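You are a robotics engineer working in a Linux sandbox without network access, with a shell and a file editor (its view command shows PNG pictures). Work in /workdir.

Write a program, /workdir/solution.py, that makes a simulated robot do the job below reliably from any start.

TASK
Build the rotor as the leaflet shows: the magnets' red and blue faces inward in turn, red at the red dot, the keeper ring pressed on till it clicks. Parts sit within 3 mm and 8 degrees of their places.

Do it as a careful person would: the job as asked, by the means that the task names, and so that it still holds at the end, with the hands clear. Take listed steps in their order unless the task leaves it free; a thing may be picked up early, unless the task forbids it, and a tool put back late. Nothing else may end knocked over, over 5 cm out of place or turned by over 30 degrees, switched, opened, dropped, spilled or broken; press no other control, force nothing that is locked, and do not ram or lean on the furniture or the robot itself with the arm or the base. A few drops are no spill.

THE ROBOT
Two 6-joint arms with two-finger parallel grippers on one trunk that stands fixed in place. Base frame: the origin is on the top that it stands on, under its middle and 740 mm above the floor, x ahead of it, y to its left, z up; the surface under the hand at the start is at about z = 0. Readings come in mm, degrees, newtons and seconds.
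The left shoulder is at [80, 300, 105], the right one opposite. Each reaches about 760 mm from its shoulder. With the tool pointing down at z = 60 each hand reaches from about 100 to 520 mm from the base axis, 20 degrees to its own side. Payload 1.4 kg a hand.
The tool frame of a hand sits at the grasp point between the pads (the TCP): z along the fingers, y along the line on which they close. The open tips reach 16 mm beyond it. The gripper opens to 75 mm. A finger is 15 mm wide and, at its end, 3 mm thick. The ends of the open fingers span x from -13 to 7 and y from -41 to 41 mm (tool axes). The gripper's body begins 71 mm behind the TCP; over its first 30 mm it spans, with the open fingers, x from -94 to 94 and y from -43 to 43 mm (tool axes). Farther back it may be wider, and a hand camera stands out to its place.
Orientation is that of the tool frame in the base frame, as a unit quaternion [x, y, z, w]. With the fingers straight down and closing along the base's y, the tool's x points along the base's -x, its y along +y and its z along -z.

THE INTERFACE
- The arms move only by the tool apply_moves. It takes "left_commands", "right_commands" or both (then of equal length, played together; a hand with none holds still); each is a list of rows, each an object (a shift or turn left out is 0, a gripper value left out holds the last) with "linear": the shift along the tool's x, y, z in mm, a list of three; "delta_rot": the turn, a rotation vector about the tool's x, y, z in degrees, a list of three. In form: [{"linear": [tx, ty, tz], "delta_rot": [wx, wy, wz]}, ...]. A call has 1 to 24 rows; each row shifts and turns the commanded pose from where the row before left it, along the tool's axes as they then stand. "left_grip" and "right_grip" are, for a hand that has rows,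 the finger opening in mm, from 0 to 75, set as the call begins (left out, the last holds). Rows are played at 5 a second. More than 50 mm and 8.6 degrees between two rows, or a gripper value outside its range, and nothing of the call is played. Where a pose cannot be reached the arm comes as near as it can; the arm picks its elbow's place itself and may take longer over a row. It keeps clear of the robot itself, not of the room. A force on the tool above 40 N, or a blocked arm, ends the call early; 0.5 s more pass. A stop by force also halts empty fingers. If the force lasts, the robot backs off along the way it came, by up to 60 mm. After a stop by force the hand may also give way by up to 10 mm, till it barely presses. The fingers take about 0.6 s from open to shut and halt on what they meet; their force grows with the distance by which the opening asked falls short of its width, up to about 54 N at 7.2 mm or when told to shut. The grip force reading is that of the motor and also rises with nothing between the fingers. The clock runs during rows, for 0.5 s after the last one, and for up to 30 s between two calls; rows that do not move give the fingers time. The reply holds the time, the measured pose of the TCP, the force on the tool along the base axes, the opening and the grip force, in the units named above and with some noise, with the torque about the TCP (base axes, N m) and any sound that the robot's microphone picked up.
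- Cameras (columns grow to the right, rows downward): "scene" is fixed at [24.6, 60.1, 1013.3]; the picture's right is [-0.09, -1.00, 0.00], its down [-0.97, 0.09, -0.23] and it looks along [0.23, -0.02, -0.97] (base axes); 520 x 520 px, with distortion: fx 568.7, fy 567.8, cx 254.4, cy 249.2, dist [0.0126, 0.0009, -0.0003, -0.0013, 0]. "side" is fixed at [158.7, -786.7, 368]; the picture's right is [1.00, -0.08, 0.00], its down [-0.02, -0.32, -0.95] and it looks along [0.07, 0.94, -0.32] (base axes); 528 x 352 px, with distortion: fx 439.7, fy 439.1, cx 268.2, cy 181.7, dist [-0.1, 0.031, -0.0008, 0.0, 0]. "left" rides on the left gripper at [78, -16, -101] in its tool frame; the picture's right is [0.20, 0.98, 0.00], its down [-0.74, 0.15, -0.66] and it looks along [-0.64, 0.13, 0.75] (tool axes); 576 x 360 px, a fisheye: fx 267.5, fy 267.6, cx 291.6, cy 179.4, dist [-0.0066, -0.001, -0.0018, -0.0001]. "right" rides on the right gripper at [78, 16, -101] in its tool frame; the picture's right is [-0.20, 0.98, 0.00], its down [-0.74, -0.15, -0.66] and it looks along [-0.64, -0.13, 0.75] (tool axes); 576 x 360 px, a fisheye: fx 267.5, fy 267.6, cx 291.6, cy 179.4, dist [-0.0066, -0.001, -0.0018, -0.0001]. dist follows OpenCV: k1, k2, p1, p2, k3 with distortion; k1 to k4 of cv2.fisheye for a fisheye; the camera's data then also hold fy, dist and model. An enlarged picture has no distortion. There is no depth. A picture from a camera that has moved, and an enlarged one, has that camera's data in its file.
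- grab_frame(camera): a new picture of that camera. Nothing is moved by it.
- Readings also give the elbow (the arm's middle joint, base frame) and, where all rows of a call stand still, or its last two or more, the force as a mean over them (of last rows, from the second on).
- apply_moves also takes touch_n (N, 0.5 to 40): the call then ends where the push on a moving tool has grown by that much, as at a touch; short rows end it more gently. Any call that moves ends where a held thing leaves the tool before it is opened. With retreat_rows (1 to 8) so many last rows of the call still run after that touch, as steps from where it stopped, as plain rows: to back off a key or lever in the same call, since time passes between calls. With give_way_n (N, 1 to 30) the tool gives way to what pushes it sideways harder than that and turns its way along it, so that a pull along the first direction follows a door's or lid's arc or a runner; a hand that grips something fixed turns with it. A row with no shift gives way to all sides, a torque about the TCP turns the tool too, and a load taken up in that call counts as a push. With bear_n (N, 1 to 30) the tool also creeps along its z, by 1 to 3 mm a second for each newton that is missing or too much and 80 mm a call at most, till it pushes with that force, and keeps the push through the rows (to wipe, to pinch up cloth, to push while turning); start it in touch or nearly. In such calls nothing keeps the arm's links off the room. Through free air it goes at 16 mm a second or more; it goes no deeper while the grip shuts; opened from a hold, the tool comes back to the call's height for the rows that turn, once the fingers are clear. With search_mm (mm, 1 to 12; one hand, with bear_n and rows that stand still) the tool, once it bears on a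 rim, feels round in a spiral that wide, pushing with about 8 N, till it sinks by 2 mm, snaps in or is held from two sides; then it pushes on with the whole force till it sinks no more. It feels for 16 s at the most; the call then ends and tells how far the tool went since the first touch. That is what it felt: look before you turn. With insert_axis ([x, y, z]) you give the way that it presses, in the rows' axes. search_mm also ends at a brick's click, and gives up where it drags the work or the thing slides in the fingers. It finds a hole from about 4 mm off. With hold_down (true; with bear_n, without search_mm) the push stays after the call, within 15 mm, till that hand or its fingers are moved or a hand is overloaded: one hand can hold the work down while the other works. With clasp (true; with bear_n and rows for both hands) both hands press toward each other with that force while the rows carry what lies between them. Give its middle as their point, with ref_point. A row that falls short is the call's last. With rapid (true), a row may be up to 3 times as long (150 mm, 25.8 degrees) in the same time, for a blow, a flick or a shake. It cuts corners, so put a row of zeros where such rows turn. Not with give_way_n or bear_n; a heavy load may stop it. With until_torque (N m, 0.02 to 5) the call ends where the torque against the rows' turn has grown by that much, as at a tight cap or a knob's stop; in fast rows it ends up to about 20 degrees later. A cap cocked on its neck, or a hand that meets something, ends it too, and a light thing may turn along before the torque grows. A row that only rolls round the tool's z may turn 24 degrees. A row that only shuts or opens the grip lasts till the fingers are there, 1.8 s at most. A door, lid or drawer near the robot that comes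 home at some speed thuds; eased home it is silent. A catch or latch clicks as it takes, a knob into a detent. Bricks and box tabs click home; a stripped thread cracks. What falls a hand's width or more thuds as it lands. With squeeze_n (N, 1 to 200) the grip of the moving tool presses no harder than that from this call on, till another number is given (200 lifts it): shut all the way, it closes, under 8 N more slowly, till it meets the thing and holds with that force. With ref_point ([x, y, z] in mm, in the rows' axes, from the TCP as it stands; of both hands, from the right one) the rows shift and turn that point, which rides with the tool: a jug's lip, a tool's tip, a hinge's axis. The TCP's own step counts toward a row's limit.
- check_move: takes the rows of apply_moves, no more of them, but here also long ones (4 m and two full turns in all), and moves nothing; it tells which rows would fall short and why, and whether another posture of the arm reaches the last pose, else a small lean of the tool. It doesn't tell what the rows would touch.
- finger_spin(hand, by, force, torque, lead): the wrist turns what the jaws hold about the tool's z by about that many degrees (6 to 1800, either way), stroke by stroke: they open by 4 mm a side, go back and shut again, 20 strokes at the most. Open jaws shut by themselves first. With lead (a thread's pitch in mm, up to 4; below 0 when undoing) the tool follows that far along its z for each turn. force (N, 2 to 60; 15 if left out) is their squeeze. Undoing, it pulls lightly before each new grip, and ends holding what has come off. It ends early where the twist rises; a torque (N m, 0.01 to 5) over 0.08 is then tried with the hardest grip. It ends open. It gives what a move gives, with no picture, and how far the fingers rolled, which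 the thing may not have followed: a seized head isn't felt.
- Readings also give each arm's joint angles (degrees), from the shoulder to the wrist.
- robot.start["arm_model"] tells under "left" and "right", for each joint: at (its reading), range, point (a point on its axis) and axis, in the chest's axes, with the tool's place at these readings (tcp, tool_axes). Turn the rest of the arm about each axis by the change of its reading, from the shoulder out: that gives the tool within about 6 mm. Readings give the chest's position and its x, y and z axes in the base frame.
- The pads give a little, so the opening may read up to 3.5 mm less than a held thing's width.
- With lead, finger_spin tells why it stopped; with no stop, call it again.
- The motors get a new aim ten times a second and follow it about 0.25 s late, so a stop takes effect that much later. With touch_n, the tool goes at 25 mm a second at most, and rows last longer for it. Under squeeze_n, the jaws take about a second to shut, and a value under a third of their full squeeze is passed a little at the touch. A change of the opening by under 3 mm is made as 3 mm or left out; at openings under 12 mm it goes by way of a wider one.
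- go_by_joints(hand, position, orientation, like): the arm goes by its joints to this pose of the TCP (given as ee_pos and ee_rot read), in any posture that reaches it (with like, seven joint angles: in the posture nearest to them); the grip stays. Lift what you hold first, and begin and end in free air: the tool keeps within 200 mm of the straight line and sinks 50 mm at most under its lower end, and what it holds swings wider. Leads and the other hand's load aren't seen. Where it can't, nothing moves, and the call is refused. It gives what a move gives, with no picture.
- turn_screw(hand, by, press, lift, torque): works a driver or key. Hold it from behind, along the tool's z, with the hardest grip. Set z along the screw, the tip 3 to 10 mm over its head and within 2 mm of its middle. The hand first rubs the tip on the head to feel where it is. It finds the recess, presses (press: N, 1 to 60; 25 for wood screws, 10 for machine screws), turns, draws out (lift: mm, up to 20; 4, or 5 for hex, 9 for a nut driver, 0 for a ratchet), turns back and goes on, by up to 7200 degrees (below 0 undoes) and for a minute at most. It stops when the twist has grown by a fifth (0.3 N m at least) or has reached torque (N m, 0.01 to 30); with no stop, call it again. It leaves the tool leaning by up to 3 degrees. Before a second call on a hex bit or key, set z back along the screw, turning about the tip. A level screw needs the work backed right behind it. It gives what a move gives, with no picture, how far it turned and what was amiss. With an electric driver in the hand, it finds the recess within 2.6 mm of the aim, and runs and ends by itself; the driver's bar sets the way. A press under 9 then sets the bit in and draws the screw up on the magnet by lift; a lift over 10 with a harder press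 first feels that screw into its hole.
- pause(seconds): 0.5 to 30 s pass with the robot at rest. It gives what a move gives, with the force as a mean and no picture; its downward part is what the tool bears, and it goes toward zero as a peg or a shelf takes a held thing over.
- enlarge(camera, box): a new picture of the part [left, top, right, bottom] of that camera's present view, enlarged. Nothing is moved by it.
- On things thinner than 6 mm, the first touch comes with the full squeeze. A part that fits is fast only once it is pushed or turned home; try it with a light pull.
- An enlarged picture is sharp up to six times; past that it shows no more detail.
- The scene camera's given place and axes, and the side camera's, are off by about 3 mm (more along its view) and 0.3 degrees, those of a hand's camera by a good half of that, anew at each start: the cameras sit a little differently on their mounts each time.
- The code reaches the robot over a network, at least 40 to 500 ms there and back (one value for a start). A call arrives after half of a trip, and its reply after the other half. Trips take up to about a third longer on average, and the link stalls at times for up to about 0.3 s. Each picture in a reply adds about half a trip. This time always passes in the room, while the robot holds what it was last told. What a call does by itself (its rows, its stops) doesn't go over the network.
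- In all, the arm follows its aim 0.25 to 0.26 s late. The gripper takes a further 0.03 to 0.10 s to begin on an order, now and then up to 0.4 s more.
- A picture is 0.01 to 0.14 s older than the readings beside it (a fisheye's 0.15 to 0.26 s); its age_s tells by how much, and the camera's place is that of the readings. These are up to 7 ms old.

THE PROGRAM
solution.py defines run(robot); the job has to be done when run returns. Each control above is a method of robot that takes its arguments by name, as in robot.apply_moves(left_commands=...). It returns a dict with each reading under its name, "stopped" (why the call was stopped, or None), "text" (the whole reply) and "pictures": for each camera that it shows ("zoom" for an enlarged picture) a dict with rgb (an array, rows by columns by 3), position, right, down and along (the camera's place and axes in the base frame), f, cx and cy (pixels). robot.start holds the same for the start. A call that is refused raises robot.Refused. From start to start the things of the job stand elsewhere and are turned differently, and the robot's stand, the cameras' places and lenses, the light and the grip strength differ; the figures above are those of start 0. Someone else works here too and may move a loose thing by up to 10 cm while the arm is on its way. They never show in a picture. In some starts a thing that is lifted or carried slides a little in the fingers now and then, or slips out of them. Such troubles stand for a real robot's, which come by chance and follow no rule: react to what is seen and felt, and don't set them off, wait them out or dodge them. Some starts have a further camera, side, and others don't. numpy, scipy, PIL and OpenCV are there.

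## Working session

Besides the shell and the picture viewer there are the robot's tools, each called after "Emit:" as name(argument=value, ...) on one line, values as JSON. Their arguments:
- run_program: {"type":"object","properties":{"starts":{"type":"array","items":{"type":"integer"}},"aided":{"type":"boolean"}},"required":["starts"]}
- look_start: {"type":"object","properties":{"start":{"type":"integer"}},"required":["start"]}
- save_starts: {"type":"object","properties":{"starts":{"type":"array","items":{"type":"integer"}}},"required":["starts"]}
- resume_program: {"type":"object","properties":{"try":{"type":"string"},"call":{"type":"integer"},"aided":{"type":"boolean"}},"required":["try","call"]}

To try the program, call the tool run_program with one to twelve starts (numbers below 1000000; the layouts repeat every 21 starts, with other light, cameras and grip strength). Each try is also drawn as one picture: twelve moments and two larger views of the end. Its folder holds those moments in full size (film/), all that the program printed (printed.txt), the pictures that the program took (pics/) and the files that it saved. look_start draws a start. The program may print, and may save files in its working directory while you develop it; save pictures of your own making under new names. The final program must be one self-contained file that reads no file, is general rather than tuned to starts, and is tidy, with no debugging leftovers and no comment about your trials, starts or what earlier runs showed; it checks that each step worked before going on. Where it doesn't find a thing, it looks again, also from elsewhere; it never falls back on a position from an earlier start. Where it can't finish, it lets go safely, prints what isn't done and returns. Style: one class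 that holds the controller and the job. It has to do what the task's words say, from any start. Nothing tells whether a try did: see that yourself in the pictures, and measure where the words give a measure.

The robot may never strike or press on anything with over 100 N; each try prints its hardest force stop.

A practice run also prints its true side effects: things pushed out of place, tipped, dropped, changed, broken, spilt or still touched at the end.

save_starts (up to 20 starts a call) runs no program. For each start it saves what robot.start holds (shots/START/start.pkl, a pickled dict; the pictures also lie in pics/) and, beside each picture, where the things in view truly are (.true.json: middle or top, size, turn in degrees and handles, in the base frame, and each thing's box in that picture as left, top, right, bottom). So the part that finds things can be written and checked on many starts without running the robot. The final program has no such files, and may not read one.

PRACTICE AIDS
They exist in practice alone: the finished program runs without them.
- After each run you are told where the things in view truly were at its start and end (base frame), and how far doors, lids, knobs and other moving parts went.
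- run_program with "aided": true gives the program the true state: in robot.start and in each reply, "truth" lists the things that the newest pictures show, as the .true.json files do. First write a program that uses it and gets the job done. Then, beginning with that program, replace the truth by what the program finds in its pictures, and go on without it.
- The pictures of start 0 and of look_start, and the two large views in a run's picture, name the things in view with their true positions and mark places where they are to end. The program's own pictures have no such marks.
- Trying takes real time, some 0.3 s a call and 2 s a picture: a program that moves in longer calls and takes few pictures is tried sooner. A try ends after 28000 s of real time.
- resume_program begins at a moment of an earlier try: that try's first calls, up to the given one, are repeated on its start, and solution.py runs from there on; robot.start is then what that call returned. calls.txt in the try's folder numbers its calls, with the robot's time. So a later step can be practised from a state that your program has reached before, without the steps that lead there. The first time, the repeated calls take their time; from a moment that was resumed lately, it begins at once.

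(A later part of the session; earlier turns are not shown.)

```bash
cd /workdir && sed -n 1,420p solution.py
```

```text
"""Builds the ten-pole rotor: steel ring on the jig, ten magnets in turn, keeper pressed on.

The arms' readings are off by millimetres and degrees, so every grasp and every
insertion is steered by the hand's camera: the edges of the known parts are fitted
in its picture, which gives the hand's true pose beside them.
Lengths are in mm and angles in degrees.
"""
from itertools import product
from operator import itemgetter
from types import SimpleNamespace

import cv2
import numpy as np
from scipy.ndimage import gaussian_filter1d
from scipy.optimize import linear_sum_assignment
from scipy.spatial.transform import Rotation

HANDS = ('left', 'right')
SIDE = {'left': 1, 'right': -1}
JOINTS = [0, 1, 3, 4, 5, 6]
FRICTION = np.array([0.3, 0.9, 0.45, 0.55, 0.55, 0.45])  # how far each joint trails its aim, at first guess
UP = np.array([0.0, 0.0, 1.0])
TIP = np.array([0.0, 0.0, 16.0])  # middle of the fingertips in the tool frame

# The parts. Radii of the ten-sided hub are measured to its flats.
PLATE_HALF, PLATE_TOP = 80.0, 10.0
HUB_TOP, HUB_TOP_R, HUB_SHOULDER, HUB_R = 26.0, 41.0, 22.5, 44.2
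DOT_AT, DOT_R = 31.3, 6.5
RING_IN, RING_OUT, RING_FLANGE, RING_HEIGHT, FLANGE_HEIGHT = 51.5, 56.5, 63.0, 30.0, 3.0
RING_TOP = PLATE_TOP + RING_HEIGHT
KEEPER_IN, KEEPER_OUT, KEEPER_HEIGHT = 45.0, 61.0, 12.0
RACK_HALF, RACK_THICK, SLOTS, SLOT_Z = (20.0, 112.0), 3.5, (-80, -40, 0, 40, 80), 20.0
MAGNET_HALF = np.array([2.5, 12.0, 15.0])  # its x points out of the red face
CORNERS = np.array(list(product((-1, 1), repeat=3)))
POCKET_R, POLES = 47.4, 10
ORDER = (0, 2, 4, 6, 8, 1, 3, 5, 7, 9)  # the pockets as the leaflet fills them; 0 is at the red dot

CLEAR = 72.0  # fingertip height at which a held part passes over everything
MAGNET_GRIP = 6.5  # how far the fingertips reach down on it
RING = SimpleNamespace(name='ring', radius=54.0, height=RING_HEIGHT, wall=5.0, grip=16.0, seat=PLATE_TOP, hover=22.0)
KEEPER = SimpleNamespace(name='keeper', radius=53.0, height=KEEPER_HEIGHT, wall=16.0, grip=9.0, seat=35.0, hover=10.0)
PRESS_R = 48.5  # where the fingertips press on the keeper
LEANS = (0, 7, -7, 14, -14, 21, -21)
PLAY = 15.0  # how much wider than a fallen magnet the fingers open
SLANT = 38.0  # the lean at which a flat magnet is taken; a quarter turn from there stands it up

# Colour changes met on crossing an edge outward, and the colour classes of pixels.
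TO_DARK = np.full(3, -1 / 3)
TO_GREEN = np.array([-1.0, 1.0, 0.0])
OFF_BLUE = np.array([0.0, 1.0, -1.0])
OFF_YELLOW = np.array([-0.6, 0.0, 0.6])
OFF_STEEL = np.array([-0.5, 0.0, -0.5])
BLUE_TO_RED = np.array([0.7, 0.0, -0.7])
GREEN, WHITE, RED, BLUE, WOOD, YELLOW, GROUND = np.eye(7)  # GROUND: whatever cannot be the steel ring


class Missed(Exception):
    """A step failed and may be tried again."""


def rot(vector):
    return cv2.Rodrigues(np.radians(np.asarray(vector, float)))[0]


def rotvec(matrix):
    return Rotation.from_matrix(matrix).as_rotvec(degrees=True)


def turn(yaw):
    return rot(UP * yaw)


def down(yaw):
    """Tool axes with the fingers down, closing along the heading yaw + 90."""
    return turn(yaw) @ np.diag([-1.0, 1.0, -1.0])


def heading(vector):
    return np.degrees(np.arctan2(vector[1], vector[0]))


def wrap(angle):
    return (angle + 180) % 360 - 180


def frame(p, R):
    T = np.eye(4)
    T[:3, :3], T[:3, 3] = R, p
    return T


def level(T, z=None):
    """The frame T with its z upright; at that height if one is given."""
    return frame(T[:3, 3] if z is None else [*T[:2, 3], z], turn(heading(T[:, 0])))


def tilt(T):
    return np.degrees(np.arccos(min(1, abs(T[2, 2]))))


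def at_tip(p, yaw, lean=0.0):
    """The tool with its fingertips at p, leaning about the line on which they close."""
    R = down(yaw) @ rot([0, lean, 0])
    return frame(np.asarray(p) - R @ TIP, R)


def shifted(T, shift):
    return frame(T[:3, 3] + shift, T[:3, :3])


def tip_height(T):
    """How high the lowest corner of the fingertips is with the tool at T."""
    return carry(T, TIP)[2] - 5.5 * abs(T[2, 0])


def at_height(T, z):
    """The tool frame T moved up or down till its fingertips are at z."""
    return shifted(T, UP * (z - tip_height(T)))


def grid(T, reach, step):
    """Shifts along the axes of the frame T, up to reach each way."""
    axes = [np.linspace(-r, r, 2 * round(r / step) + 1) for r in reach]
    return np.array(list(product(*axes))) @ T[:3, :3].T


def carry(T, points):
    return np.asarray(points) @ T[:3, :3].T + T[:3, 3]


inv, norm, first = np.linalg.inv, np.linalg.norm, itemgetter(0)


class RotorBuilder:
    """The controller of both arms and the job."""

    def __init__(self, robot):
        self.robot = robot
        self.lenses = robot.start['pictures']
        self.clicked = False
        self.plan = {}
        self.arms = {hand: self.make_arm(hand, robot.start) for hand in HANDS}
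        self.note(robot.start)
        for arm in self.arms.values():
            arm.aim = arm.read
        self.jig = self.keeper = None
        self.racks = []
        self.ring_on = False
        self.filled = set()
        self.fumbles = []  # grips that have not got hold of a fallen magnet

    # ------------------------------------------------------------------ arms

    def make_arm(self, hand, start):
        model, chest = start['arm_model'][hand], np.array(start['chest position'])
        axes = np.array(model['axis'])[JOINTS]
        tool = frame(model['tcp'] + chest, Rotation.from_matrix(np.array(model['tool_axes']).T).as_matrix())
        read = frame(start[hand + '_ee_pos'], tool[:3, :3])
        return SimpleNamespace(
            name=hand, side=SIDE[hand], tool=tool, at=np.array(model['at'])[JOINTS],
            limits=np.array(model['range'])[JOINTS], points=np.array(model['point'])[JOINTS] + chest,
            axes=axes / norm(axes, axis=1, keepdims=True),
            mount=inv(read) @ self.camera_frame(start['pictures'][hand]),
            mount_fix=np.eye(4),  # how the camera truly sits, as told by the fingers in its picture
            offset=np.zeros(6),  # true joint angles less the read ones
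            offsets={},  # the same as last measured at each fixed part
            friction=FRICTION.copy(), lead=np.zeros(6),  # how far each joint trails, and which way it last went
            bias=np.zeros(6),  # what the aim needs beyond friction, as for a load
            load=None,  # where the held part was taken, and the tool's frame there
            parked=False, adrift=False)  # whether a stop has left the aim uncertain

    @staticmethod
    def forward(arm, q):
        """The tool's frame and the Jacobian at these joint angles."""
        T, axes, points = np.eye(4), [], []
        for axis, point, angle in zip(arm.axes, arm.points, q - arm.at):
            axes.append(T[:3, :3] @ axis)
            points.append(carry(T, point))
            R = rot(axis * angle)
            T = T @ frame(point - R @ point, R)
        T = T @ arm.tool
        return T, np.c_[np.radians(np.cross(axes, T[:3, 3] - points)), axes].T

    def inverse(self, arm, target, q):
        q = np.array(q, float)
        for _ in range(40):
            T, J = self.forward(arm, q)
            error = np.r_[target[:3, 3] - T[:3, 3], rotvec(target[:3, :3] @ T[:3, :3].T)]
            if abs(error).max() < 1e-3:
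                break
            step = np.linalg.lstsq(J, error, rcond=None)[0]
            q[:5] += step[:5] * min(1, 15 / (abs(step[:5]).max() + 1e-9))
            q[5] += step[5]
        q[5] = wrap(q[5])
        return q

    def margin(self, arm, target):
        """How far the joints stay from their ends with the tool at target."""
        q = self.inverse(arm, target, arm.at)
        if norm(self.forward(arm, q)[0][:3, 3] - target[:3, 3]) > 1:
            return -180.0
        q = q - arm.offset
        return min((q - arm.limits[:, 0]).min(), (arm.limits[:, 1] - q).min())

    def note(self, reply):
        self.reply = reply
        self.clicked |= any(sound in str(reply.get('heard')) for sound in ('snap', 'click'))
        for hand, arm in self.arms.items():
            arm.read = frame(reply[hand + '_ee_pos'], Rotation.from_quat(reply[hand + '_ee_rot']).as_matrix())
            arm.q = self.inverse(arm, arm.read, np.array(reply[hand + '_joint angles'])[JOINTS])
            arm.width = reply[hand + '_gripper_width']

    def pose(self, arm):
        """Where the tool truly is, as far as known."""
        return self.forward(arm, arm.q + arm.offset)[0]

    def play(self, aims, grip=None, **options):
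        """Sends the hands named in aims through those frames. False if the robot stopped them."""
        while aims:
            aims = {hand: self.shorten(self.arms[hand].aim, frames) for hand, frames in aims.items()}
            count, call, ends = min(24, max(map(len, aims.values()))), dict(options), {}
            for hand, frames in aims.items():
                way = [self.arms[hand].aim] + (frames + frames[-1:] * count)[:count]
                steps, ends[hand] = [inv(a) @ b for a, b in zip(way, way[1:])], way[-1]
                call[hand + '_commands'] = [
                    {'linear': step[:3, 3].tolist(), 'delta_rot': rotvec(step[:3, :3]).tolist()} for step in steps]
                if grip is not None:
                    call[hand + '_grip'] = float(grip)
            self.note(self.robot.apply_moves(**call))
            astray = self.reply['stopped'] or 'bear_n' in options or 'out of reach' in self.reply['text']
            for hand, end in ends.items():
                arm = self.arms[hand]
                arm.aim, arm.adrift = (arm.read, True) if astray else (end, arm.adrift)
            for arm in self.arms.values():
                if arm.load and arm.width < 1.5:
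                    arm.load = None
                    raise Missed('a part slipped out of the fingers')
            if self.reply['stopped']:
                return False
            aims = {hand: frames[count:] for hand, frames in aims.items() if frames[count:]}
        return True

    def route(self, arm, target, step):
        """Aims that lead the tool straight to target, each ahead by the friction of the joints that move."""
        q0 = arm.q + arm.offset
        q1 = self.inverse(arm, target, q0)
        p0, p1 = self.pose(arm)[:3, 3], target[:3, 3]
        swing = abs(q1[5] - q0[5]) + abs(q1[0] - q0[0]) + norm(q1[1:4].sum() - q0[1:4].sum()) + abs(q1[4] - q0[4])
        count = int(np.ceil(max(norm(p1 - p0) / step, swing / 6.5, 1)))
        aims, q, arm.lead = [], q0, np.zeros(6)
        for share in np.arange(1, count + 1) / count:
            R = self.forward(arm, q0 + (q1 - q0) * share)[0][:3, :3]
            ahead = self.inverse(arm, frame(p0 + (p1 - p0) * share, R), q)
            arm.lead = np.clip(arm.lead + (ahead - q) / 0.15, -1, 1)
            q = ahead
            aims.append(self.forward(arm, q - arm.offset + arm.bias + arm.lead * arm.friction)[0])
        return aims + aims[-1:]

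    @staticmethod
    def shorten(before, aims):
        """Splits steps that are too long for one row."""
        result = []
        for T in aims:
            step = inv(before) @ T
            shift, swing = step[:3, 3], rotvec(step[:3, :3])
            count = int(max(norm(shift) / 48, norm(swing) / 8.3)) + 1
            result += [before @ frame(shift * k / count, rot(swing * k / count)) for k in range(1, count + 1)]
            before = T
        return result

    def move(self, arm, target, step=35.0, grip=None):
        return self.play({arm.name: self.route(arm, target, step)}, grip)

    def settle(self, arm, target, within=0.8, tries=5, step=10.0):
        """Moves in free air till the tool is that near target, learning how the joints trail."""
        for count in range(tries):
            pose = self.pose(arm)
            shift, swing = (pose - target)[:3, 3], rotvec((inv(pose) @ target)[:3, :3])
            if norm(shift * [1, 1, 0.5]) < within and norm(swing) < 2:
                break
            if count and shift[2] > 10:
                raise Missed('the hand meets something on its way down')
            self.move(arm, target, step)
            short = np.clip(self.inverse(arm, target, arm.q) - arm.q - arm.offset, -1, 1)
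            arm.bias = np.clip(arm.bias + 0.3 * short, -2.5, 2.5)
            arm.friction = np.clip(arm.friction + 0.2 * short * arm.lead, 0.4 * FRICTION, 1.8 * FRICTION)

    def set_grip(self, arm, width, rows=4, **options):
        self.play({arm.name: [arm.aim] * rows}, width, **options)
        return arm.width

    def rise(self, arm, height, step=10.0, grip=None):
        """Straight up till the fingertips are at that height."""
        target = at_height(self.pose(arm), height)
        for _ in range(4):
            if tip_height(self.pose(arm)) > height - 4:
                break
            self.move(arm, target, step, grip)
            if not arm.adrift:
                break
            arm.aim = arm.read
        self.regain_aim(arm)

    def regain_aim(self, arm):
        """After a stop, in free air: gives the arm an aim that is known exactly."""
        if arm.adrift:
            aim = self.forward(arm, arm.q + arm.bias)[0]
            try:
                self.note(self.robot.go_by_joints(
                    hand=arm.name, position=aim[:3, 3].tolist(), like=self.reply[arm.name + '_joint angles'],
                    orientation=Rotation.from_matrix(aim[:3, :3]).as_quat().tolist()))
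            except self.robot.Refused:
                return
            arm.aim, arm.adrift = aim, False

    def travel(self, arm, target, where=None, grip=None, alone=True):
        """Over the work to target; alone, the other arm makes way. where names the part it goes to."""
        if alone:
            self.park(self.arms[HANDS[arm.side > 0]])
        self.rise(arm, CLEAR)
        arm.offset, arm.parked = arm.offsets.get(where, arm.offset), False
        self.move(arm, target, 35.0, grip)
        self.regain_aim(arm)

    def park(self, *arms):
        """Takes the hands out to the sides, clear of the work and of the overhead view."""
        routes = {}
        for arm in (arm for arm in arms if not arm.parked):
            self.rise(arm, CLEAR)
            spot, arm.parked = np.array([250.0, arm.side * 520.0, 150.0]), True
            routes[arm.name] = self.route(arm, frame(spot, down(arm.side * 45)), 42.0)
        self.play(routes)

    def look(self, arm, points=None, masked=True):
        """The hand camera's view with the gripper masked out; enlarged round the points if given."""
        to_true = self.pose(arm) @ arm.mount_fix @ inv(arm.read)
        if points is None:
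            picture = self.robot.grab_frame(camera=arm.name)['pictures'][arm.name]
        else:
            lens = self.lenses[arm.name]
            box = self.box_round(lens, to_true @ arm.read @ arm.mount, points)
            picture = self.robot.enlarge(camera=arm.name, box=box)['pictures']['zoom']
        view = self.make_view(picture, to_true @ self.camera_frame(picture))
        for body in self.gripper_bodies(arm.width) if masked else ():
            self.cover(view, carry(self.pose(arm), body))
        return view

    def box_round(self, lens, pose, points):
        uv = self.project(lens, carry(inv(pose), points))
        height, width = lens['rgb'].shape[:2]
        middle, half = (uv.min(0) + uv.max(0)) / 2, max(np.ptp(uv, axis=0).max() / 2 + 8, 45)
        low = np.clip(middle - half, 0, [width - 40, height - 40])
        high = np.clip(middle + half, low + 40, [width, height])
        return [int(v) for v in (*low, *high)]

    def look_down(self, points=None):
        """The overhead camera's view; enlarged round the points if given."""
        if points is None:
            picture = self.robot.grab_frame(camera='scene')['pictures']['scene']
        else:
            lens = self.lenses['scene']
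            box = self.box_round(lens, self.camera_frame(lens), points)
            picture = self.robot.enlarge(camera='scene', box=box)['pictures']['zoom']
        view = self.make_view(picture, self.camera_frame(picture))
        return view

    @staticmethod
    def gripper_bodies(width):
        """Convex bodies in the tool frame that hold the fingers and the gripper's front."""
        sections = [(6.2, -6.2, 16.3, 3.3), (6.5, -24, -4, 6.8), (7, -45, -28, 15), (10, -70, -56, 36)]
        bodies = [[(x, side * (width / 2 + y), z) for front, back, z, thick in pair
                   for x in (front, back) for y in (-0.4, thick)]
                  for side in (1, -1) for pair in zip(sections, sections[1:])]
        return bodies + [[(x, y + dy, z) for x in (-60, 14) for dy in (0, 22) for z in (-54, -90)]
                         for y in range(-66, 66, 22)]

    def calibrate_camera(self, arm):
        """Finds how the hand's camera sits from the edges of the open fingers."""
        view = self.make_view(self.lenses[arm.name], arm.mount)
        seen, quality = self.fit(view, lambda eye: self.finger_edges(arm.width), np.eye(4),
                                 [3, 3, 3, 0.2, 0.2, 0.2], 6)
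        if quality > 0.5:
            arm.mount_fix = inv(seen)

    def register(self, arm, where, place, seen):
        """Corrects the arm's joint offsets, given that the part at place was seen at seen."""
        true = place @ inv(seen) @ self.pose(arm)
        arm.offset = arm.offsets[where] = self.inverse(arm, true, arm.q) - arm.q


    # ------------------------------------------------------------------ pictures

    @staticmethod
    def camera_frame(picture):
        axes = np.array([picture['right'], picture['down'], picture['along']]).T
        return frame(picture['position'], Rotation.from_matrix(axes).as_matrix())

    @staticmethod
    def project(lens, points):
        """Pixels of points given in the camera's frame."""
        x, y, z = np.moveaxis(points, -1, 0)
        if lens.get('model') == 'fisheye':
            r = np.hypot(x, y) + 1e-9
            angle = np.arctan2(r, z)
            scale = angle * np.polyval([*lens['dist'][::-1], 1], angle ** 2) / r
            a, b = x * scale, y * scale
        else:
            a, b = np.clip([x, y] / np.maximum(z, 1e-3), -4, 4)
            if lens.get('dist') is not None:
                k1, k2, p1, p2, k3 = lens['dist']
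                r2 = a * a + b * b
                scale = np.polyval([k3, k2, k1, 1], r2)
                a, b = (a * scale + 2 * p1 * a * b + p2 * (r2 + 2 * a * a),
                        b * scale + 2 * p2 * a * b + p1 * (r2 + 2 * b * b))
        return np.stack([lens['cx'] + lens['f'] * a, lens['cy'] + lens.get('fy', lens['f']) * b], -1)

    @staticmethod
    def sample(image, pixels):
        """The image at the given pixels; zero outside it."""
        flat = pixels.reshape(-1, 2).astype(np.float32)
```

```bash
cd /workdir && sed -n 420,900p solution.py
```

```text
        flat = pixels.reshape(-1, 2).astype(np.float32)
        padded = np.pad(flat, ((0, 1024 - len(flat) % 1024), (0, 0))).reshape(-1, 1024, 2)
        values = cv2.remap(image, padded, None, cv2.INTER_LINEAR).reshape((-1,) + image.shape[2:])
        return values[:len(flat)].reshape(pixels.shape[:-1] + image.shape[2:])

    @staticmethod
    def make_view(picture, pose):
        """A picture with its camera's pose, its colour classes (-1 to 1) and a mask of usable pixels."""
        rgb = np.asarray(picture['rgb'], np.float32)
        r, g, b = np.moveaxis(cv2.GaussianBlur(rgb, (0, 0), 0.7), -1, 0)
        light = (r + g + b) / 3 + 10
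        low, high = np.minimum(np.minimum(r, g), b), np.maximum(np.maximum(r, g), b)
        rg, gb = (r - g) / light, (g - b) / light
        green, yellow = (-rg - 0.2) / 0.1, np.minimum((gb - 0.36) / 0.07, (rg + 0.12) / 0.08)
        classes = np.dstack([
            green,
            np.minimum((low - 110) / 30, (0.3 - (high - low) / light) / 0.1),
            (np.minimum(rg, rg + gb) - 0.45) / 0.15,
            (np.minimum(-gb, -rg - gb) - 0.3) / 0.12,
            np.min([(rg - 0.02) / 0.05, (0.45 - rg) / 0.1, (gb - 0.08) / 0.06, (0.36 - gb) / 0.07], axis=0),
            yellow,
            np.maximum(green, yellow)])
        clear = np.zeros(rgb.shape[:2], np.float32)
        clear[4:-4, 4:-4] = 1
        return SimpleNamespace(lens=picture, rgb=rgb, classes=np.clip(classes, -1, 1), clear=clear, pose=pose)

    def pixels(self, view, points):
        return self.project(view.lens, carry(inv(view.pose), points))

    def cover(self, view, points):
        """Masks out the convex body with these corners."""
        outline = cv2.convexHull(np.round(self.pixels(view, points)).astype(np.int32))
        cv2.fillConvexPoly(view.clear, outline, 0)

    def match(self, view, template, around, reach, yaws=(0,), step=2.0):
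        """Slides a colour template over the table. Gives the best score and that frame."""
        points, weights = template
        n = int(reach / step)
        pad = int(np.hypot(*points[:, :2].T).max() / step) + 2
        axis = np.arange(-n - pad, n + pad + 1) * step
        layers = {}
        for z in np.unique(points[:, 2]):
            plane = np.stack(np.meshgrid(around[0] + axis, around[1] + axis, [z], indexing='ij'), -1)[:, :, 0]
            uv = self.pixels(view, plane)
            clear = self.sample(view.clear, uv)
            layers[z] = clear, [clear * self.sample(c.copy(), uv) for c in np.moveaxis(view.classes, -1, 0)]
        best = (-np.inf, None)
        for yaw in yaws:
            total, seen = np.zeros((2, 2 * n + 1, 2 * n + 1), np.float32)
            cells = np.round(points @ turn(yaw).T / step).astype(int) + pad
            for (i, j, _), z, weight in zip(cells, points[:, 2], weights):
                window = np.s_[i:i + 2 * n + 1, j:j + 2 * n + 1]
                for k in np.flatnonzero(weight):
                    total += np.float32(weight[k]) * layers[z][1][k][window]
                seen += np.float32(abs(weight).sum()) * layers[z][0][window]
            score = total / np.maximum(seen, 0.55 * abs(weights).sum())
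            i, j = np.unravel_index(score.argmax(), score.shape)
            if score[i, j] > best[0]:
                best = (score[i, j], frame([around[0] + (i - n) * step, around[1] + (j - n) * step, 0], turn(yaw)))
        return best

    def search(self, view, edges, place, shifts, width=0.35):
        """Of place moved by each of the shifts, the frame at which the edges show most plainly, and a score up to 1."""
        inside, outside = (self.pixels(view, carry(place, edges[:, :3] + side * edges[:, 6:9]) + shifts[:, None])
                           for side in (-width, width))
        change = np.sum((self.sample(view.rgb, outside) - self.sample(view.rgb, inside)) * edges[:, 9:], -1)
        clear = self.sample(view.clear, inside)
        score = (np.clip(change / 50, 0, 1) * clear).sum(1) / np.maximum(clear.sum(1), 0.5 * len(edges) + 0.01)
        return score.max(), shifted(place, shifts[score.argmax()])

    def find_edges(self, view, local, edges, reach):
        """Seeks each model edge across itself, within reach pixels. local: the model in the camera's frame."""
        uv, along, out = (self.project(view.lens, carry(local, edges[:, :3] + 0.3 * shift))
                          for shift in (0, edges[:, 3:6], edges[:, 6:9]))
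        along = (along - uv) / (norm(along - uv, axis=1, keepdims=True) + 1e-9)
        across = along[:, ::-1] * [-1, 1]
        across *= np.where(np.sum(across * (out - uv), 1) < 0, -1, 1)[:, None]
        steps = np.arange(-reach - 2, reach + 2.1, 0.5)
        scan = uv[:, None] + across[:, None] * steps[:, None]
        profile = np.mean([self.sample(view.rgb, scan + k * along[:, None]) for k in (-1, 0, 1)], axis=0)
        slope = 2 * gaussian_filter1d(np.einsum('nsc,nc->ns', profile, edges[:, 9:]), 1.6, order=1, mode='nearest')
        before, here, after, steps = slope[:, :-2], slope[:, 1:-1], slope[:, 2:], steps[1:-1]
        peak = (here >= before) & (here > after) & (here > 3) & (abs(steps) <= reach)
        peak &= self.sample(view.clear, scan[:, 1:-1]) > 0.5
        best = np.where(peak, here * np.exp(-(steps / reach) ** 2), 0).argmax(1)
        at = np.arange(len(uv)), best
        fine = 0.25 * (before[at] - after[at]) / np.minimum(before[at] - 2 * here[at] + after[at], -1e-6)
        seen = self.sample(view.clear, uv) > 0.5
        return uv + across * (steps[best] + fine)[:, None], across, seen, seen & peak[at]

    def fit(self, view, model, place, sigma, reach, start=None, pivot=None):
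        """Fits a part's edges. place is its expected frame, sigma how far it may be from that along
        and about its own axes (turning about pivot), reach how far the search begins (mm).
        Gives its frame as the view sees it and the share of its visible edges that were found."""
        pivot = frame(np.zeros(3) if pivot is None else carry(inv(place), pivot), np.eye(3))
        base, back, sigma = inv(view.pose) @ place @ pivot, inv(pivot), np.asarray(sigma, float)

        def local(x):
            return base @ frame(x[:3], rot(x[3:])) @ back

        def misses(x):
            return np.sum((self.project(view.lens, carry(local(x), points)) - found) * across, 1)

        begin = back @ inv(place) @ (place if start is None else start) @ pivot
        x = np.r_[begin[:3, 3], rotvec(begin[:3, :3])]
        widest = reach * view.lens['f'] / norm(local(x)[:3, 3])
        for scan in np.geomspace(max(widest, 3), 2, 7):
            edges = model(inv(local(x))[:3, 3])
            found, across, seen, hit = self.find_edges(view, local(x), edges, scan)
            points, found, across = edges[hit, :3], found[hit], across[hit]
            spread = max(0.6, scan / 3.5)
            for _ in range(3):
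                miss = misses(x)
                J = np.array([misses(x + 1e-3 * d) - miss for d in np.eye(6)]).T * 1e3
                weight = 0.1 / (spread ** 2 + miss ** 2)
                x -= np.linalg.solve(J.T @ (J * weight[:, None]) + np.diag(sigma ** -2),
                                     J.T @ (weight * miss) + x / sigma ** 2)
        quality = np.sum(abs(misses(x)) < 1.2) / max(seen.sum(), 0.25 * len(edges), 1)
        return view.pose @ local(x), quality

    def seek(self, view, model, guesses, shifts, sigma, also=()):
        """Fits a part from the most promising of many guesses at its frame. Gives the best frame and its quality."""
        found = [(*self.search(view, model(carry(inv(guess), view.pose[:3, 3]), guess)[::3], guess, shifts, 2.2), guess)
                 for guess in guesses]
        starts = [(0, guess, guess) for guess in also] + sorted(found, key=first)[-6:]
        fits = [self.fit(view, lambda eye: model(eye, guess), start, sigma, 5) for _, start, guess in starts]
        return max(fits, key=itemgetter(1))

    # ------------------------------------------------------------------ models of the parts

    @staticmethod
    def circle(radius, z, count):
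        angles = np.linspace(0, 2 * np.pi, count, endpoint=False)
        return np.c_[radius * np.cos(angles), radius * np.sin(angles), np.full(count, z)]

    @staticmethod
    def line_edge(middle, half, out, colour, step=2.0):
        """Edge rows (point, tangent, outward, colour change) from middle - half to middle + half."""
        half = np.asarray(half, float)
        spots = np.linspace(-1, 1, max(2, int(2 * norm(half) / step) + 1))[:, None]
        return np.c_[middle + spots * half, np.tile(np.r_[half / norm(half), out, colour], (len(spots), 1))]

    def round_edge(self, radius, z, sense, colour, step=2.5):
        """Edge rows of a circle whose outward is away from its axis (sense 1) or toward it (-1)."""
        points = self.circle(radius, z, int(2 * np.pi * radius / step))
        radial = points * [1, 1, 0] / radius
        return np.c_[points, np.cross(UP, radial), sense * radial, np.tile(colour, (len(points), 1))]

    def slab_edges(self, half, foot, top, eye, colour):
        """The outline of a slab on the table."""
        edges = []
        for k in range(4):
            out, along = turn(90 * k).T[:2]
            middle = out * half[k % 2] + UP * (foot if eye @ out > half[k % 2] else top)
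            edges.append(self.line_edge(middle, along * (half[1 - k % 2] - 3), out, colour, 3.0))
        return np.vstack(edges)

    @staticmethod
    def radius_at(points, eye, z):
        """How far from the axis the sight lines to these points pass the height z."""
        share = (z - points[:, 2]) / (eye[2] - points[:, 2])
        return norm((points + (eye - points) * share[:, None])[:, :2], axis=1)

    def finger_edges(self, width):
        """The outline of the dark fingers in the tool frame."""
        lines = [((5.5, 0, 16), (-5.5, 0, 16), (0, -1, 1)),
                 ((-5.5, 0, 16), (-22.7, 0, -4), (0, -1, 0)),
                 ((5.8, 2.8, 15), (5.85, 7.4, -11.2), (0, 1, 0)),
                 ((5.85, 7.4, -11.2), (6.2, 14, -28), (0, 1, 0)),
                 ((5.5, 0.3, 16), (5.5, 2.2, 16), (1, 0, 1))]
        edges = []
        for side, line in product((1, -1), lines):
            start, end, out = np.add(line, [[0, width / 2, 0]] * 2 + [[0, 0, 0]]) * [1, side, 1]
            half = (end - start) * 0.38
            edges.append(self.line_edge((start + end) / 2, half, out, -TO_DARK, min(1.5, norm(half) / 2.1)))
        return np.vstack(edges)

    def jig_edges(self, eye):
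        hub = [self.round_edge(DOT_R, HUB_TOP, 1, 0.7 * TO_GREEN, 1.2) + np.r_[DOT_AT, np.zeros(11)]]
        for k in range(POLES):
            out, along = turn(36 * k).T[:2]
            top, shoulder = out * HUB_TOP_R + UP * HUB_TOP, out * HUB_R + UP * HUB_SHOULDER
            chamfer = np.cross(shoulder - eye, top - eye) @ along / norm(top - eye)
            if not 0 < chamfer < 1.8:
                hub.append(self.line_edge(top, along * 10, out, TO_DARK))
            if chamfer > 0 and eye @ out < HUB_R - 5 and k not in self.filled:
                hub.append(self.line_edge(shoulder, along * 9, out, TO_DARK))
        hub, plate = np.vstack(hub), self.slab_edges((PLATE_HALF, PLATE_HALF), 1.5, PLATE_TOP - 1, eye, TO_GREEN)
        if self.ring_on:
            hub = hub[self.radius_at(hub[:, :3], eye, RING_TOP + 3) < (43 if self.filled else 50)]
            plate = plate[self.radius_at(plate[:, :3], eye, RING_TOP + 3) > KEEPER_OUT + 1]
        return np.vstack([hub, plate])

    def magnet_edges(self, eye, creases=False):
        """The outline of a magnet and the line where its two colours meet."""
        edges = []
        for a in range(3):
            b, c = (a + 1) % 3, (a + 2) % 3
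            for sb, sc in ((1, 1), (1, -1), (-1, 1), (-1, -1)):
                faces = [sb * np.eye(3)[b], sc * np.eye(3)[c]]
                corner = sum(faces) * MAGNET_HALF
                shown = [(eye - corner) @ face > 0 for face in faces]
                out = np.cross(np.eye(3)[a], corner - eye)
                if creases and a == 0 and all(shown):
                    away = out * np.sign(out[2] * sc) / norm(out)
                    edges.append(self.line_edge(corner, [1.8, 0, 0], away, 2 * TO_DARK, 0.5))
                if shown[0] == shown[1]:
                    continue
                out *= np.sign(out @ corner) / norm(out)
                if a == 0:
                    edges += [self.line_edge(corner + [x, 0, 0], [0.6, 0, 0], out, colour, 0.4)
                              for x, colour in ((1.3, TO_GREEN), (-1.3, OFF_BLUE))]
                else:
                    edges.append(self.line_edge(corner, np.eye(3)[a] * (MAGNET_HALF[a] - 1.5), out,
                                                TO_GREEN if corner[0] > 0 else OFF_BLUE))
        for a, b in ((1, 2), (2, 1)):
            if abs(eye[a]) > MAGNET_HALF[a]:
                edges.append(self.line_edge(np.eye(3)[a] * np.sign(eye[a]) * MAGNET_HALF[a],
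                                            np.eye(3)[b] * (MAGNET_HALF[b] - 1.5), [1, 0, 0], BLUE_TO_RED))
        return np.vstack(edges)

    @staticmethod
    def placed_edges(model, place, eye):
        """A model's edges when it stands at the frame place."""
        edges, R = model(carry(inv(place), eye)), place[:3, :3]
        return np.c_[carry(place, edges[:, :3]), edges[:, 3:6] @ R.T, edges[:, 6:9] @ R.T, edges[:, 9:]]

    def rack_edges(self, rack, eye):
        edges = [self.slab_edges(RACK_HALF, 0, RACK_THICK, eye, TO_GREEN)]
        for slot, red in rack.magnets.items():
            magnet = self.placed_edges(self.magnet_edges, self.slot_frame(slot, red), eye)
            edges.append(magnet[magnet[:, 2] > SLOT_Z + 6])
        return np.vstack(edges)

    @staticmethod
    def slot_frame(slot, red):
        """A magnet's frame in its rack; red is the sign of the rack's x that its red face looks to."""
        return frame([0, slot, SLOT_Z], turn(0 if red > 0 else 180))

    def ring_edges(self, eye):
        """The steel ring: the edges where grey steel meets the table or its mirror image."""
        rim_in = self.round_edge(RING_IN + 0.4, RING_HEIGHT, -1, TO_GREEN)
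        rim_out = self.round_edge(RING_OUT - 0.2, RING_HEIGHT, 1, TO_GREEN)
        flange = self.round_edge(RING_FLANGE, FLANGE_HEIGHT / 2, 1, TO_GREEN)
        rim_out = rim_out[self.radius_at(rim_out[:, :3], eye, FLANGE_HEIGHT) > RING_FLANGE + 1]
        flange = flange[self.radius_at(flange[:, :3], eye, RING_HEIGHT) > RING_OUT + 1.5]
        return np.vstack([rim_in, rim_out, flange])

    def steel_edges(self, eye):
        """The steel ring before any ground: the edges of its light rim and flange."""
        flange = self.round_edge(RING_FLANGE, FLANGE_HEIGHT - 1, 1, OFF_STEEL)
        return np.vstack([self.round_edge(RING_IN + 0.4, RING_HEIGHT, -1, OFF_STEEL),
                          self.round_edge(RING_OUT - 0.2, RING_HEIGHT, 1, OFF_STEEL),
                          flange[self.radius_at(flange[:, :3], eye, RING_HEIGHT) > RING_OUT + 1.5]])

    def keeper_edges(self, eye):
        """The keeper's outline, outside and in."""
        edges = []
        for radius, sense, low in ((KEEPER_OUT, 1, 0.0), (KEEPER_IN, -1, KEEPER_HEIGHT - 4)):
            edge = self.round_edge(radius, KEEPER_HEIGHT, sense, OFF_YELLOW)
            edge[np.sum((eye - edge[:, :3]) * edge[:, 6:9], 1) > 0, 2] = low
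            edges.append(edge)
        return np.vstack(edges)

    def template(self, name):
        """Points of a part and of its surround, each with the colour classes expected there."""
        ring = self.circle
        if name == 'jig':
            square = ring(1, 0, 40) / abs(ring(1, 0, 40)).max(1, keepdims=True)
            parts = [(ring(28, HUB_TOP, 20), WHITE), (ring(37, HUB_TOP, 40), WHITE),
                     (ring(3.5, HUB_TOP, 16) + [DOT_AT, 0, 0], RED), (ring(66, PLATE_TOP, 40), -(GREEN + WHITE) / 2),
                     (square * 75 + UP * PLATE_TOP, -GREEN), (square * 86, GREEN)]
        elif name == 'rack':
            def row(x):
                return np.c_[np.full(28, x), np.linspace(-108, 108, 28), np.full(28, 2.0)]
            end = np.c_[np.linspace(-16, 16, 12), np.zeros(12), np.full(12, 2.0)]
            parts = [(row(x), WOOD - GREEN) for x in (-17, -13, 13, 17)] + [(row(x), GREEN) for x in (-24, 24)]
            parts += [(end + [0, y, 0], 2 * GREEN) for y in (-121, -116, 116, 121)]
            parts += [(end + [0, y, 0], WOOD - GREEN) for y in (-109, 109)]
        elif name == 'ring':
            parts = [(ring(54, RING_HEIGHT, 72), -2 * GROUND), (ring(60, FLANGE_HEIGHT, 48), -GROUND),
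                     (ring(22, 0, 24), GROUND), (ring(45, RING_HEIGHT, 36), GROUND),
                     (ring(72, FLANGE_HEIGHT, 48), GROUND)]
        else:
            parts = [(ring(r, KEEPER_HEIGHT, 48), YELLOW) for r in (48, 53, 58)]
            parts += [(ring(r, KEEPER_HEIGHT / 2, 48), -YELLOW) for r in (38, 68)]
        return (np.vstack([points for points, _ in parts]),
                np.vstack([np.tile(weight, (len(points), 1)) for points, weight in parts]))


    # ------------------------------------------------------------------ finding the parts

    def views(self, name):
        """Views of the table, each with the score that will do in it: from above, then from the hands."""
        self.park(*self.arms.values())
        view = self.look_down()
        yield view, 0.72
        if name == RING.name:
            # Fallen onto the grey jig, the ring still shows as what has changed since the start.
            change = abs(cv2.GaussianBlur(view.rgb - self.lenses['scene']['rgb'], (0, 0), 0.8)).max(2)
            view.classes[:, :, -1] = np.maximum(view.classes[:, :, -1], np.clip((12 - change) / 4, -1, 1))
            yield view, 0.38
        for arm in self.arms.values():
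            for y, yaw in ((400, 30), (260, 0), (140, -30)):
                self.travel(arm, at_tip([290, arm.side * y, 150], arm.side * yaw, -15))
                yield self.look(arm), 0.75

    def find(self, name, around, reach, yaws=(0,), step=2.0):
        """The frame of a part on the table."""
        best = (-0.2, None)
        for view, enough in self.views(name):
            score, place = self.match(view, self.template(name), around, reach, yaws, step)
            best = max(best, (score - enough, place), key=first)
            if score > enough:
                break
        if best[1] is None:
            raise Missed(f'the {name} is not seen')
        return best[1]

    def find_jig(self):
        place = self.find('jig', (350, 0), 300, range(0, 360, 10), 3.0)
        self.park(*self.arms.values())
        view = self.look_down(carry(place, self.circle(100, 0, 8)))
        seen, quality = self.fit(view, self.jig_edges, place, [5, 5, 0.05, 0.01, 0.01, 5], 6)
        self.jig = level(seen, 0) if quality > 0.4 else place

    def find_rack(self, side):
        place = self.find('rack', self.jig[:2, 3] + [0, side * 260], 200, range(-90, 90, 3))
        rack = SimpleNamespace(name=f'rack {side}', place=place, magnets={})
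        view = self.count_magnets(rack)
        seen, quality = self.fit(view, lambda eye: self.rack_edges(rack, eye), place, [4, 4, 0.05, 0.01, 0.01, 3], 5)
        if quality > 0.4:
            rack.place = level(seen, 0)
        self.racks.append(rack)

    def count_magnets(self, rack):
        """Notes which slots of the rack hold a magnet, and which way round."""
        self.park(*self.arms.values())
        view = self.look_down(carry(rack.place, [[0, -RACK_HALF[1], 0], [0, RACK_HALF[1], 0]]))
        sides = {slot: self.red_side(view, rack.place @ self.slot_frame(slot, 1)) for slot in SLOTS}
        rack.magnets = {slot: red for slot, red in sides.items() if red}
        return view

    def red_side(self, view, place):
        """To which side of place's x a standing magnet shows its red face; 0 if there is none."""
        x = np.arange(-12, 12.1, 0.4)
        points = np.stack(np.meshgrid(x, np.linspace(-7, 7, 8), [MAGNET_HALF[2]], indexing='ij'), -1)[:, :, 0]
        classes = self.sample(np.float32(view.classes @ np.c_[RED, BLUE]), self.pixels(view, carry(place, points)))
        red, blue = (classes.mean(1).T + 1) * 0.2
        if min(red.sum(), blue.sum()) < 0.3 or red.sum() + blue.sum() < 2.5:
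            return 0
        return int(np.sign(red @ x / red.sum() - blue @ x / blue.sum()))

    def sight(self, arm, view, where, place, model):
        """Corrects the arm's pose by a fixed part in its picture, searching wider as needed. False if it isn't seen."""
        def searches():
            if where in arm.offsets:
                yield 5, None, [4, 4, 4, 1, 1, 1]
            if arm.offsets:
                yield 11, None, [8, 8, 7, 1.5, 1.5, 2]
            yaws = heading(place[:, 0]) + np.arange(-8, 9, 4)
            yield 8, self.match(view, self.template(where.split()[0]), place[:2, 3], 36, yaws)[1], [20, 20, 20, 6, 6, 6]

        best = (0.55, None)
        for reach, start, sigma in searches():
            best = max(best, self.fit(view, model, place, sigma, reach, start, self.pose(arm)[:3, 3])[::-1], key=first)
            if best[0] > 0.9:
                break
        if best[1] is not None:
            self.register(arm, where, place, best[1])
            view.pose = place @ inv(best[1]) @ view.pose
        return best[1] is not None

    def see_jig(self, arm, view=None):
        return self.sight(arm, view or self.look(arm), 'jig', self.jig, self.jig_edges)

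    def see_rack(self, arm, rack, view=None):
        return self.sight(arm, view or self.look(arm), rack.name, rack.place, lambda eye: self.rack_edges(rack, eye))

    def gaze(self, arm, spot, aside=0.0):
        """Takes the open fingers to spot, the camera toward the shoulder, leaning no more than the reach asks."""
        poses = [at_tip(spot, heading(spot - arm.points[0]) + aside, -lean) for lean in range(0, 45, 5)]
        self.travel(arm, min(poses, key=lambda pose: self.strain(arm, pose, 10) + tilt(pose)), 'jig', 75)

    def meet_jig(self, arm):
        """The arm's first look at the jig, which tells how far its readings are off."""
        way = (self.jig[:3, 3] - arm.points[0]) * [1, 1, 0]
        for short, z in ((45, 100), (70, 120), (20, 90)):
            self.gaze(arm, self.jig[:3, 3] - way / norm(way) * short + UP * z)
            if self.see_jig(arm):
                return
        raise Missed(f'the {arm.name} hand does not see the jig')

    # ------------------------------------------------------------------ holding

    def take(self, arm, where, place, grip, thickness):
        """Goes down on the part at place and lifts it. Gives its frame in the tool."""
        self.move(arm, place @ grip, 4)
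        self.set_grip(arm, 0, 6)
        if not max(2.0, thickness - 4) < arm.width < thickness + 4:
            raise Missed('the fingers did not close on the part')
        held, arm.load = inv(self.pose(arm)) @ place, (where, self.pose(arm))
        self.rise(arm, CLEAR, 7)
        return held

    def see_held(self, arm, view, model, held, sigma, enough, play=0):
        """The held part's frame in the tool, measured anew: it may have slid or swung between the pads.
        A fit of the quality enough is taken at once; with play, the part is first sought that far along the pads."""
        tool, pads, best = self.pose(arm), TIP - [0, 0, 4], (0.45, held)
        for slide, swing in ((0, 0), (4, 0), (-3, 0), (2, 10), (2, -10), (8, 0), (3, 22), (3, -22), (4, 36), (4, -36)):
            R = rot([0, swing, 0])
            guess = frame(pads - R @ pads + [0, 0, slide], R) @ held
            edges = model(carry(inv(tool @ guess), view.pose[:3, 3]), guess)
            start = self.search(view, edges, tool @ guess, grid(tool, [play, play / 5, 0], 0.3))[1]
            seen, quality = self.fit(view, lambda eye: model(eye, guess), start, sigma, 1.5 if play else 5,
                                     None, carry(tool, TIP))
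            best = max(best, (quality - 0.18 * (slide != 0), inv(tool) @ seen), key=first)
            if best[0] > enough:
                break
        return best[1]

    def line_up(self, arm, held, goal, see):
        """Brings the held part to goal till the pictures agree. see measures the part and the place below it."""
        held, sighted = see(held)
        for _ in range(5):
            self.settle(arm, goal @ inv(held), 0.9, 3)
            held, sighted = see(held)
            miss = (self.pose(arm) @ held)[:3, 3] - goal[:3, 3]
            if sighted and norm(miss * [1, 1, 0.3]) < 1.2:
                break
        if not sighted:
            raise Missed('the place for the held part is not seen')
        return held

    def let_go(self):
        """Sets what a hand holds back where it was taken, and lifts the hands clear."""
        for arm in self.arms.values():
            if arm.load:
                where, pose = arm.load
                try:
                    self.travel(arm, at_height(pose, CLEAR), where)
                    for _ in range(4):
                        self.settle(arm, shifted(pose, UP * 22))
                        self.move(arm, pose, 3)
                        if self.pose(arm)[2, 3] < pose[2, 3] + 4:
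                            break
                except Missed:
                    pass
            if not arm.parked:
                self.release(arm, arm.width + 12)

    def release(self, arm, width):
        """Opens the fingers where they are and lifts them clear."""
        arm.load = None
        if abs(arm.bias).max() > 0.8:
            arm.bias[:] = 0
            self.move(arm, self.pose(arm))
        self.set_grip(arm, min(width, 75))
        self.rise(arm, CLEAR)

    # ------------------------------------------------------------------ the steel ring and the keeper

    def strain(self, arm, pose, margin=6.0):
        """A cost for the joints coming nearer to their ends than margin with the tool above pose."""
        return 20 * max(0, margin - self.margin(arm, at_height(pose, max(CLEAR, tip_height(pose)))))

    def crowding(self, spot):
        """A cost for fingers at that spot being near a rack or the jig."""
        gaps = [norm(np.maximum(abs(carry(inv(place), spot)[:2]) - half, 0))
                for place, half in [(self.jig, PLATE_HALF)] + [(rack.place, RACK_HALF) for rack in self.racks]]
        return 2 * max(0, 45 - min(gaps))

    def plan_round(self, part, place):
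        """The arm, its grip on the part's wall, and the part's frames at place and on the jig that suit that grip."""
        def turned(T, bearing):
            return T @ frame(np.zeros(3), turn(bearing - heading(T[:, 0])))

        options, seat = [], shifted(self.jig, UP * part.seat)
        for arm, yaw, lean in product(self.arms.values(), (90, -90), LEANS[:5]):
            # A finger widens toward its back, so the middle of its hold lies behind its tip.
            ahead = down(yaw)[:, 0] * 0.43 * part.grip
```

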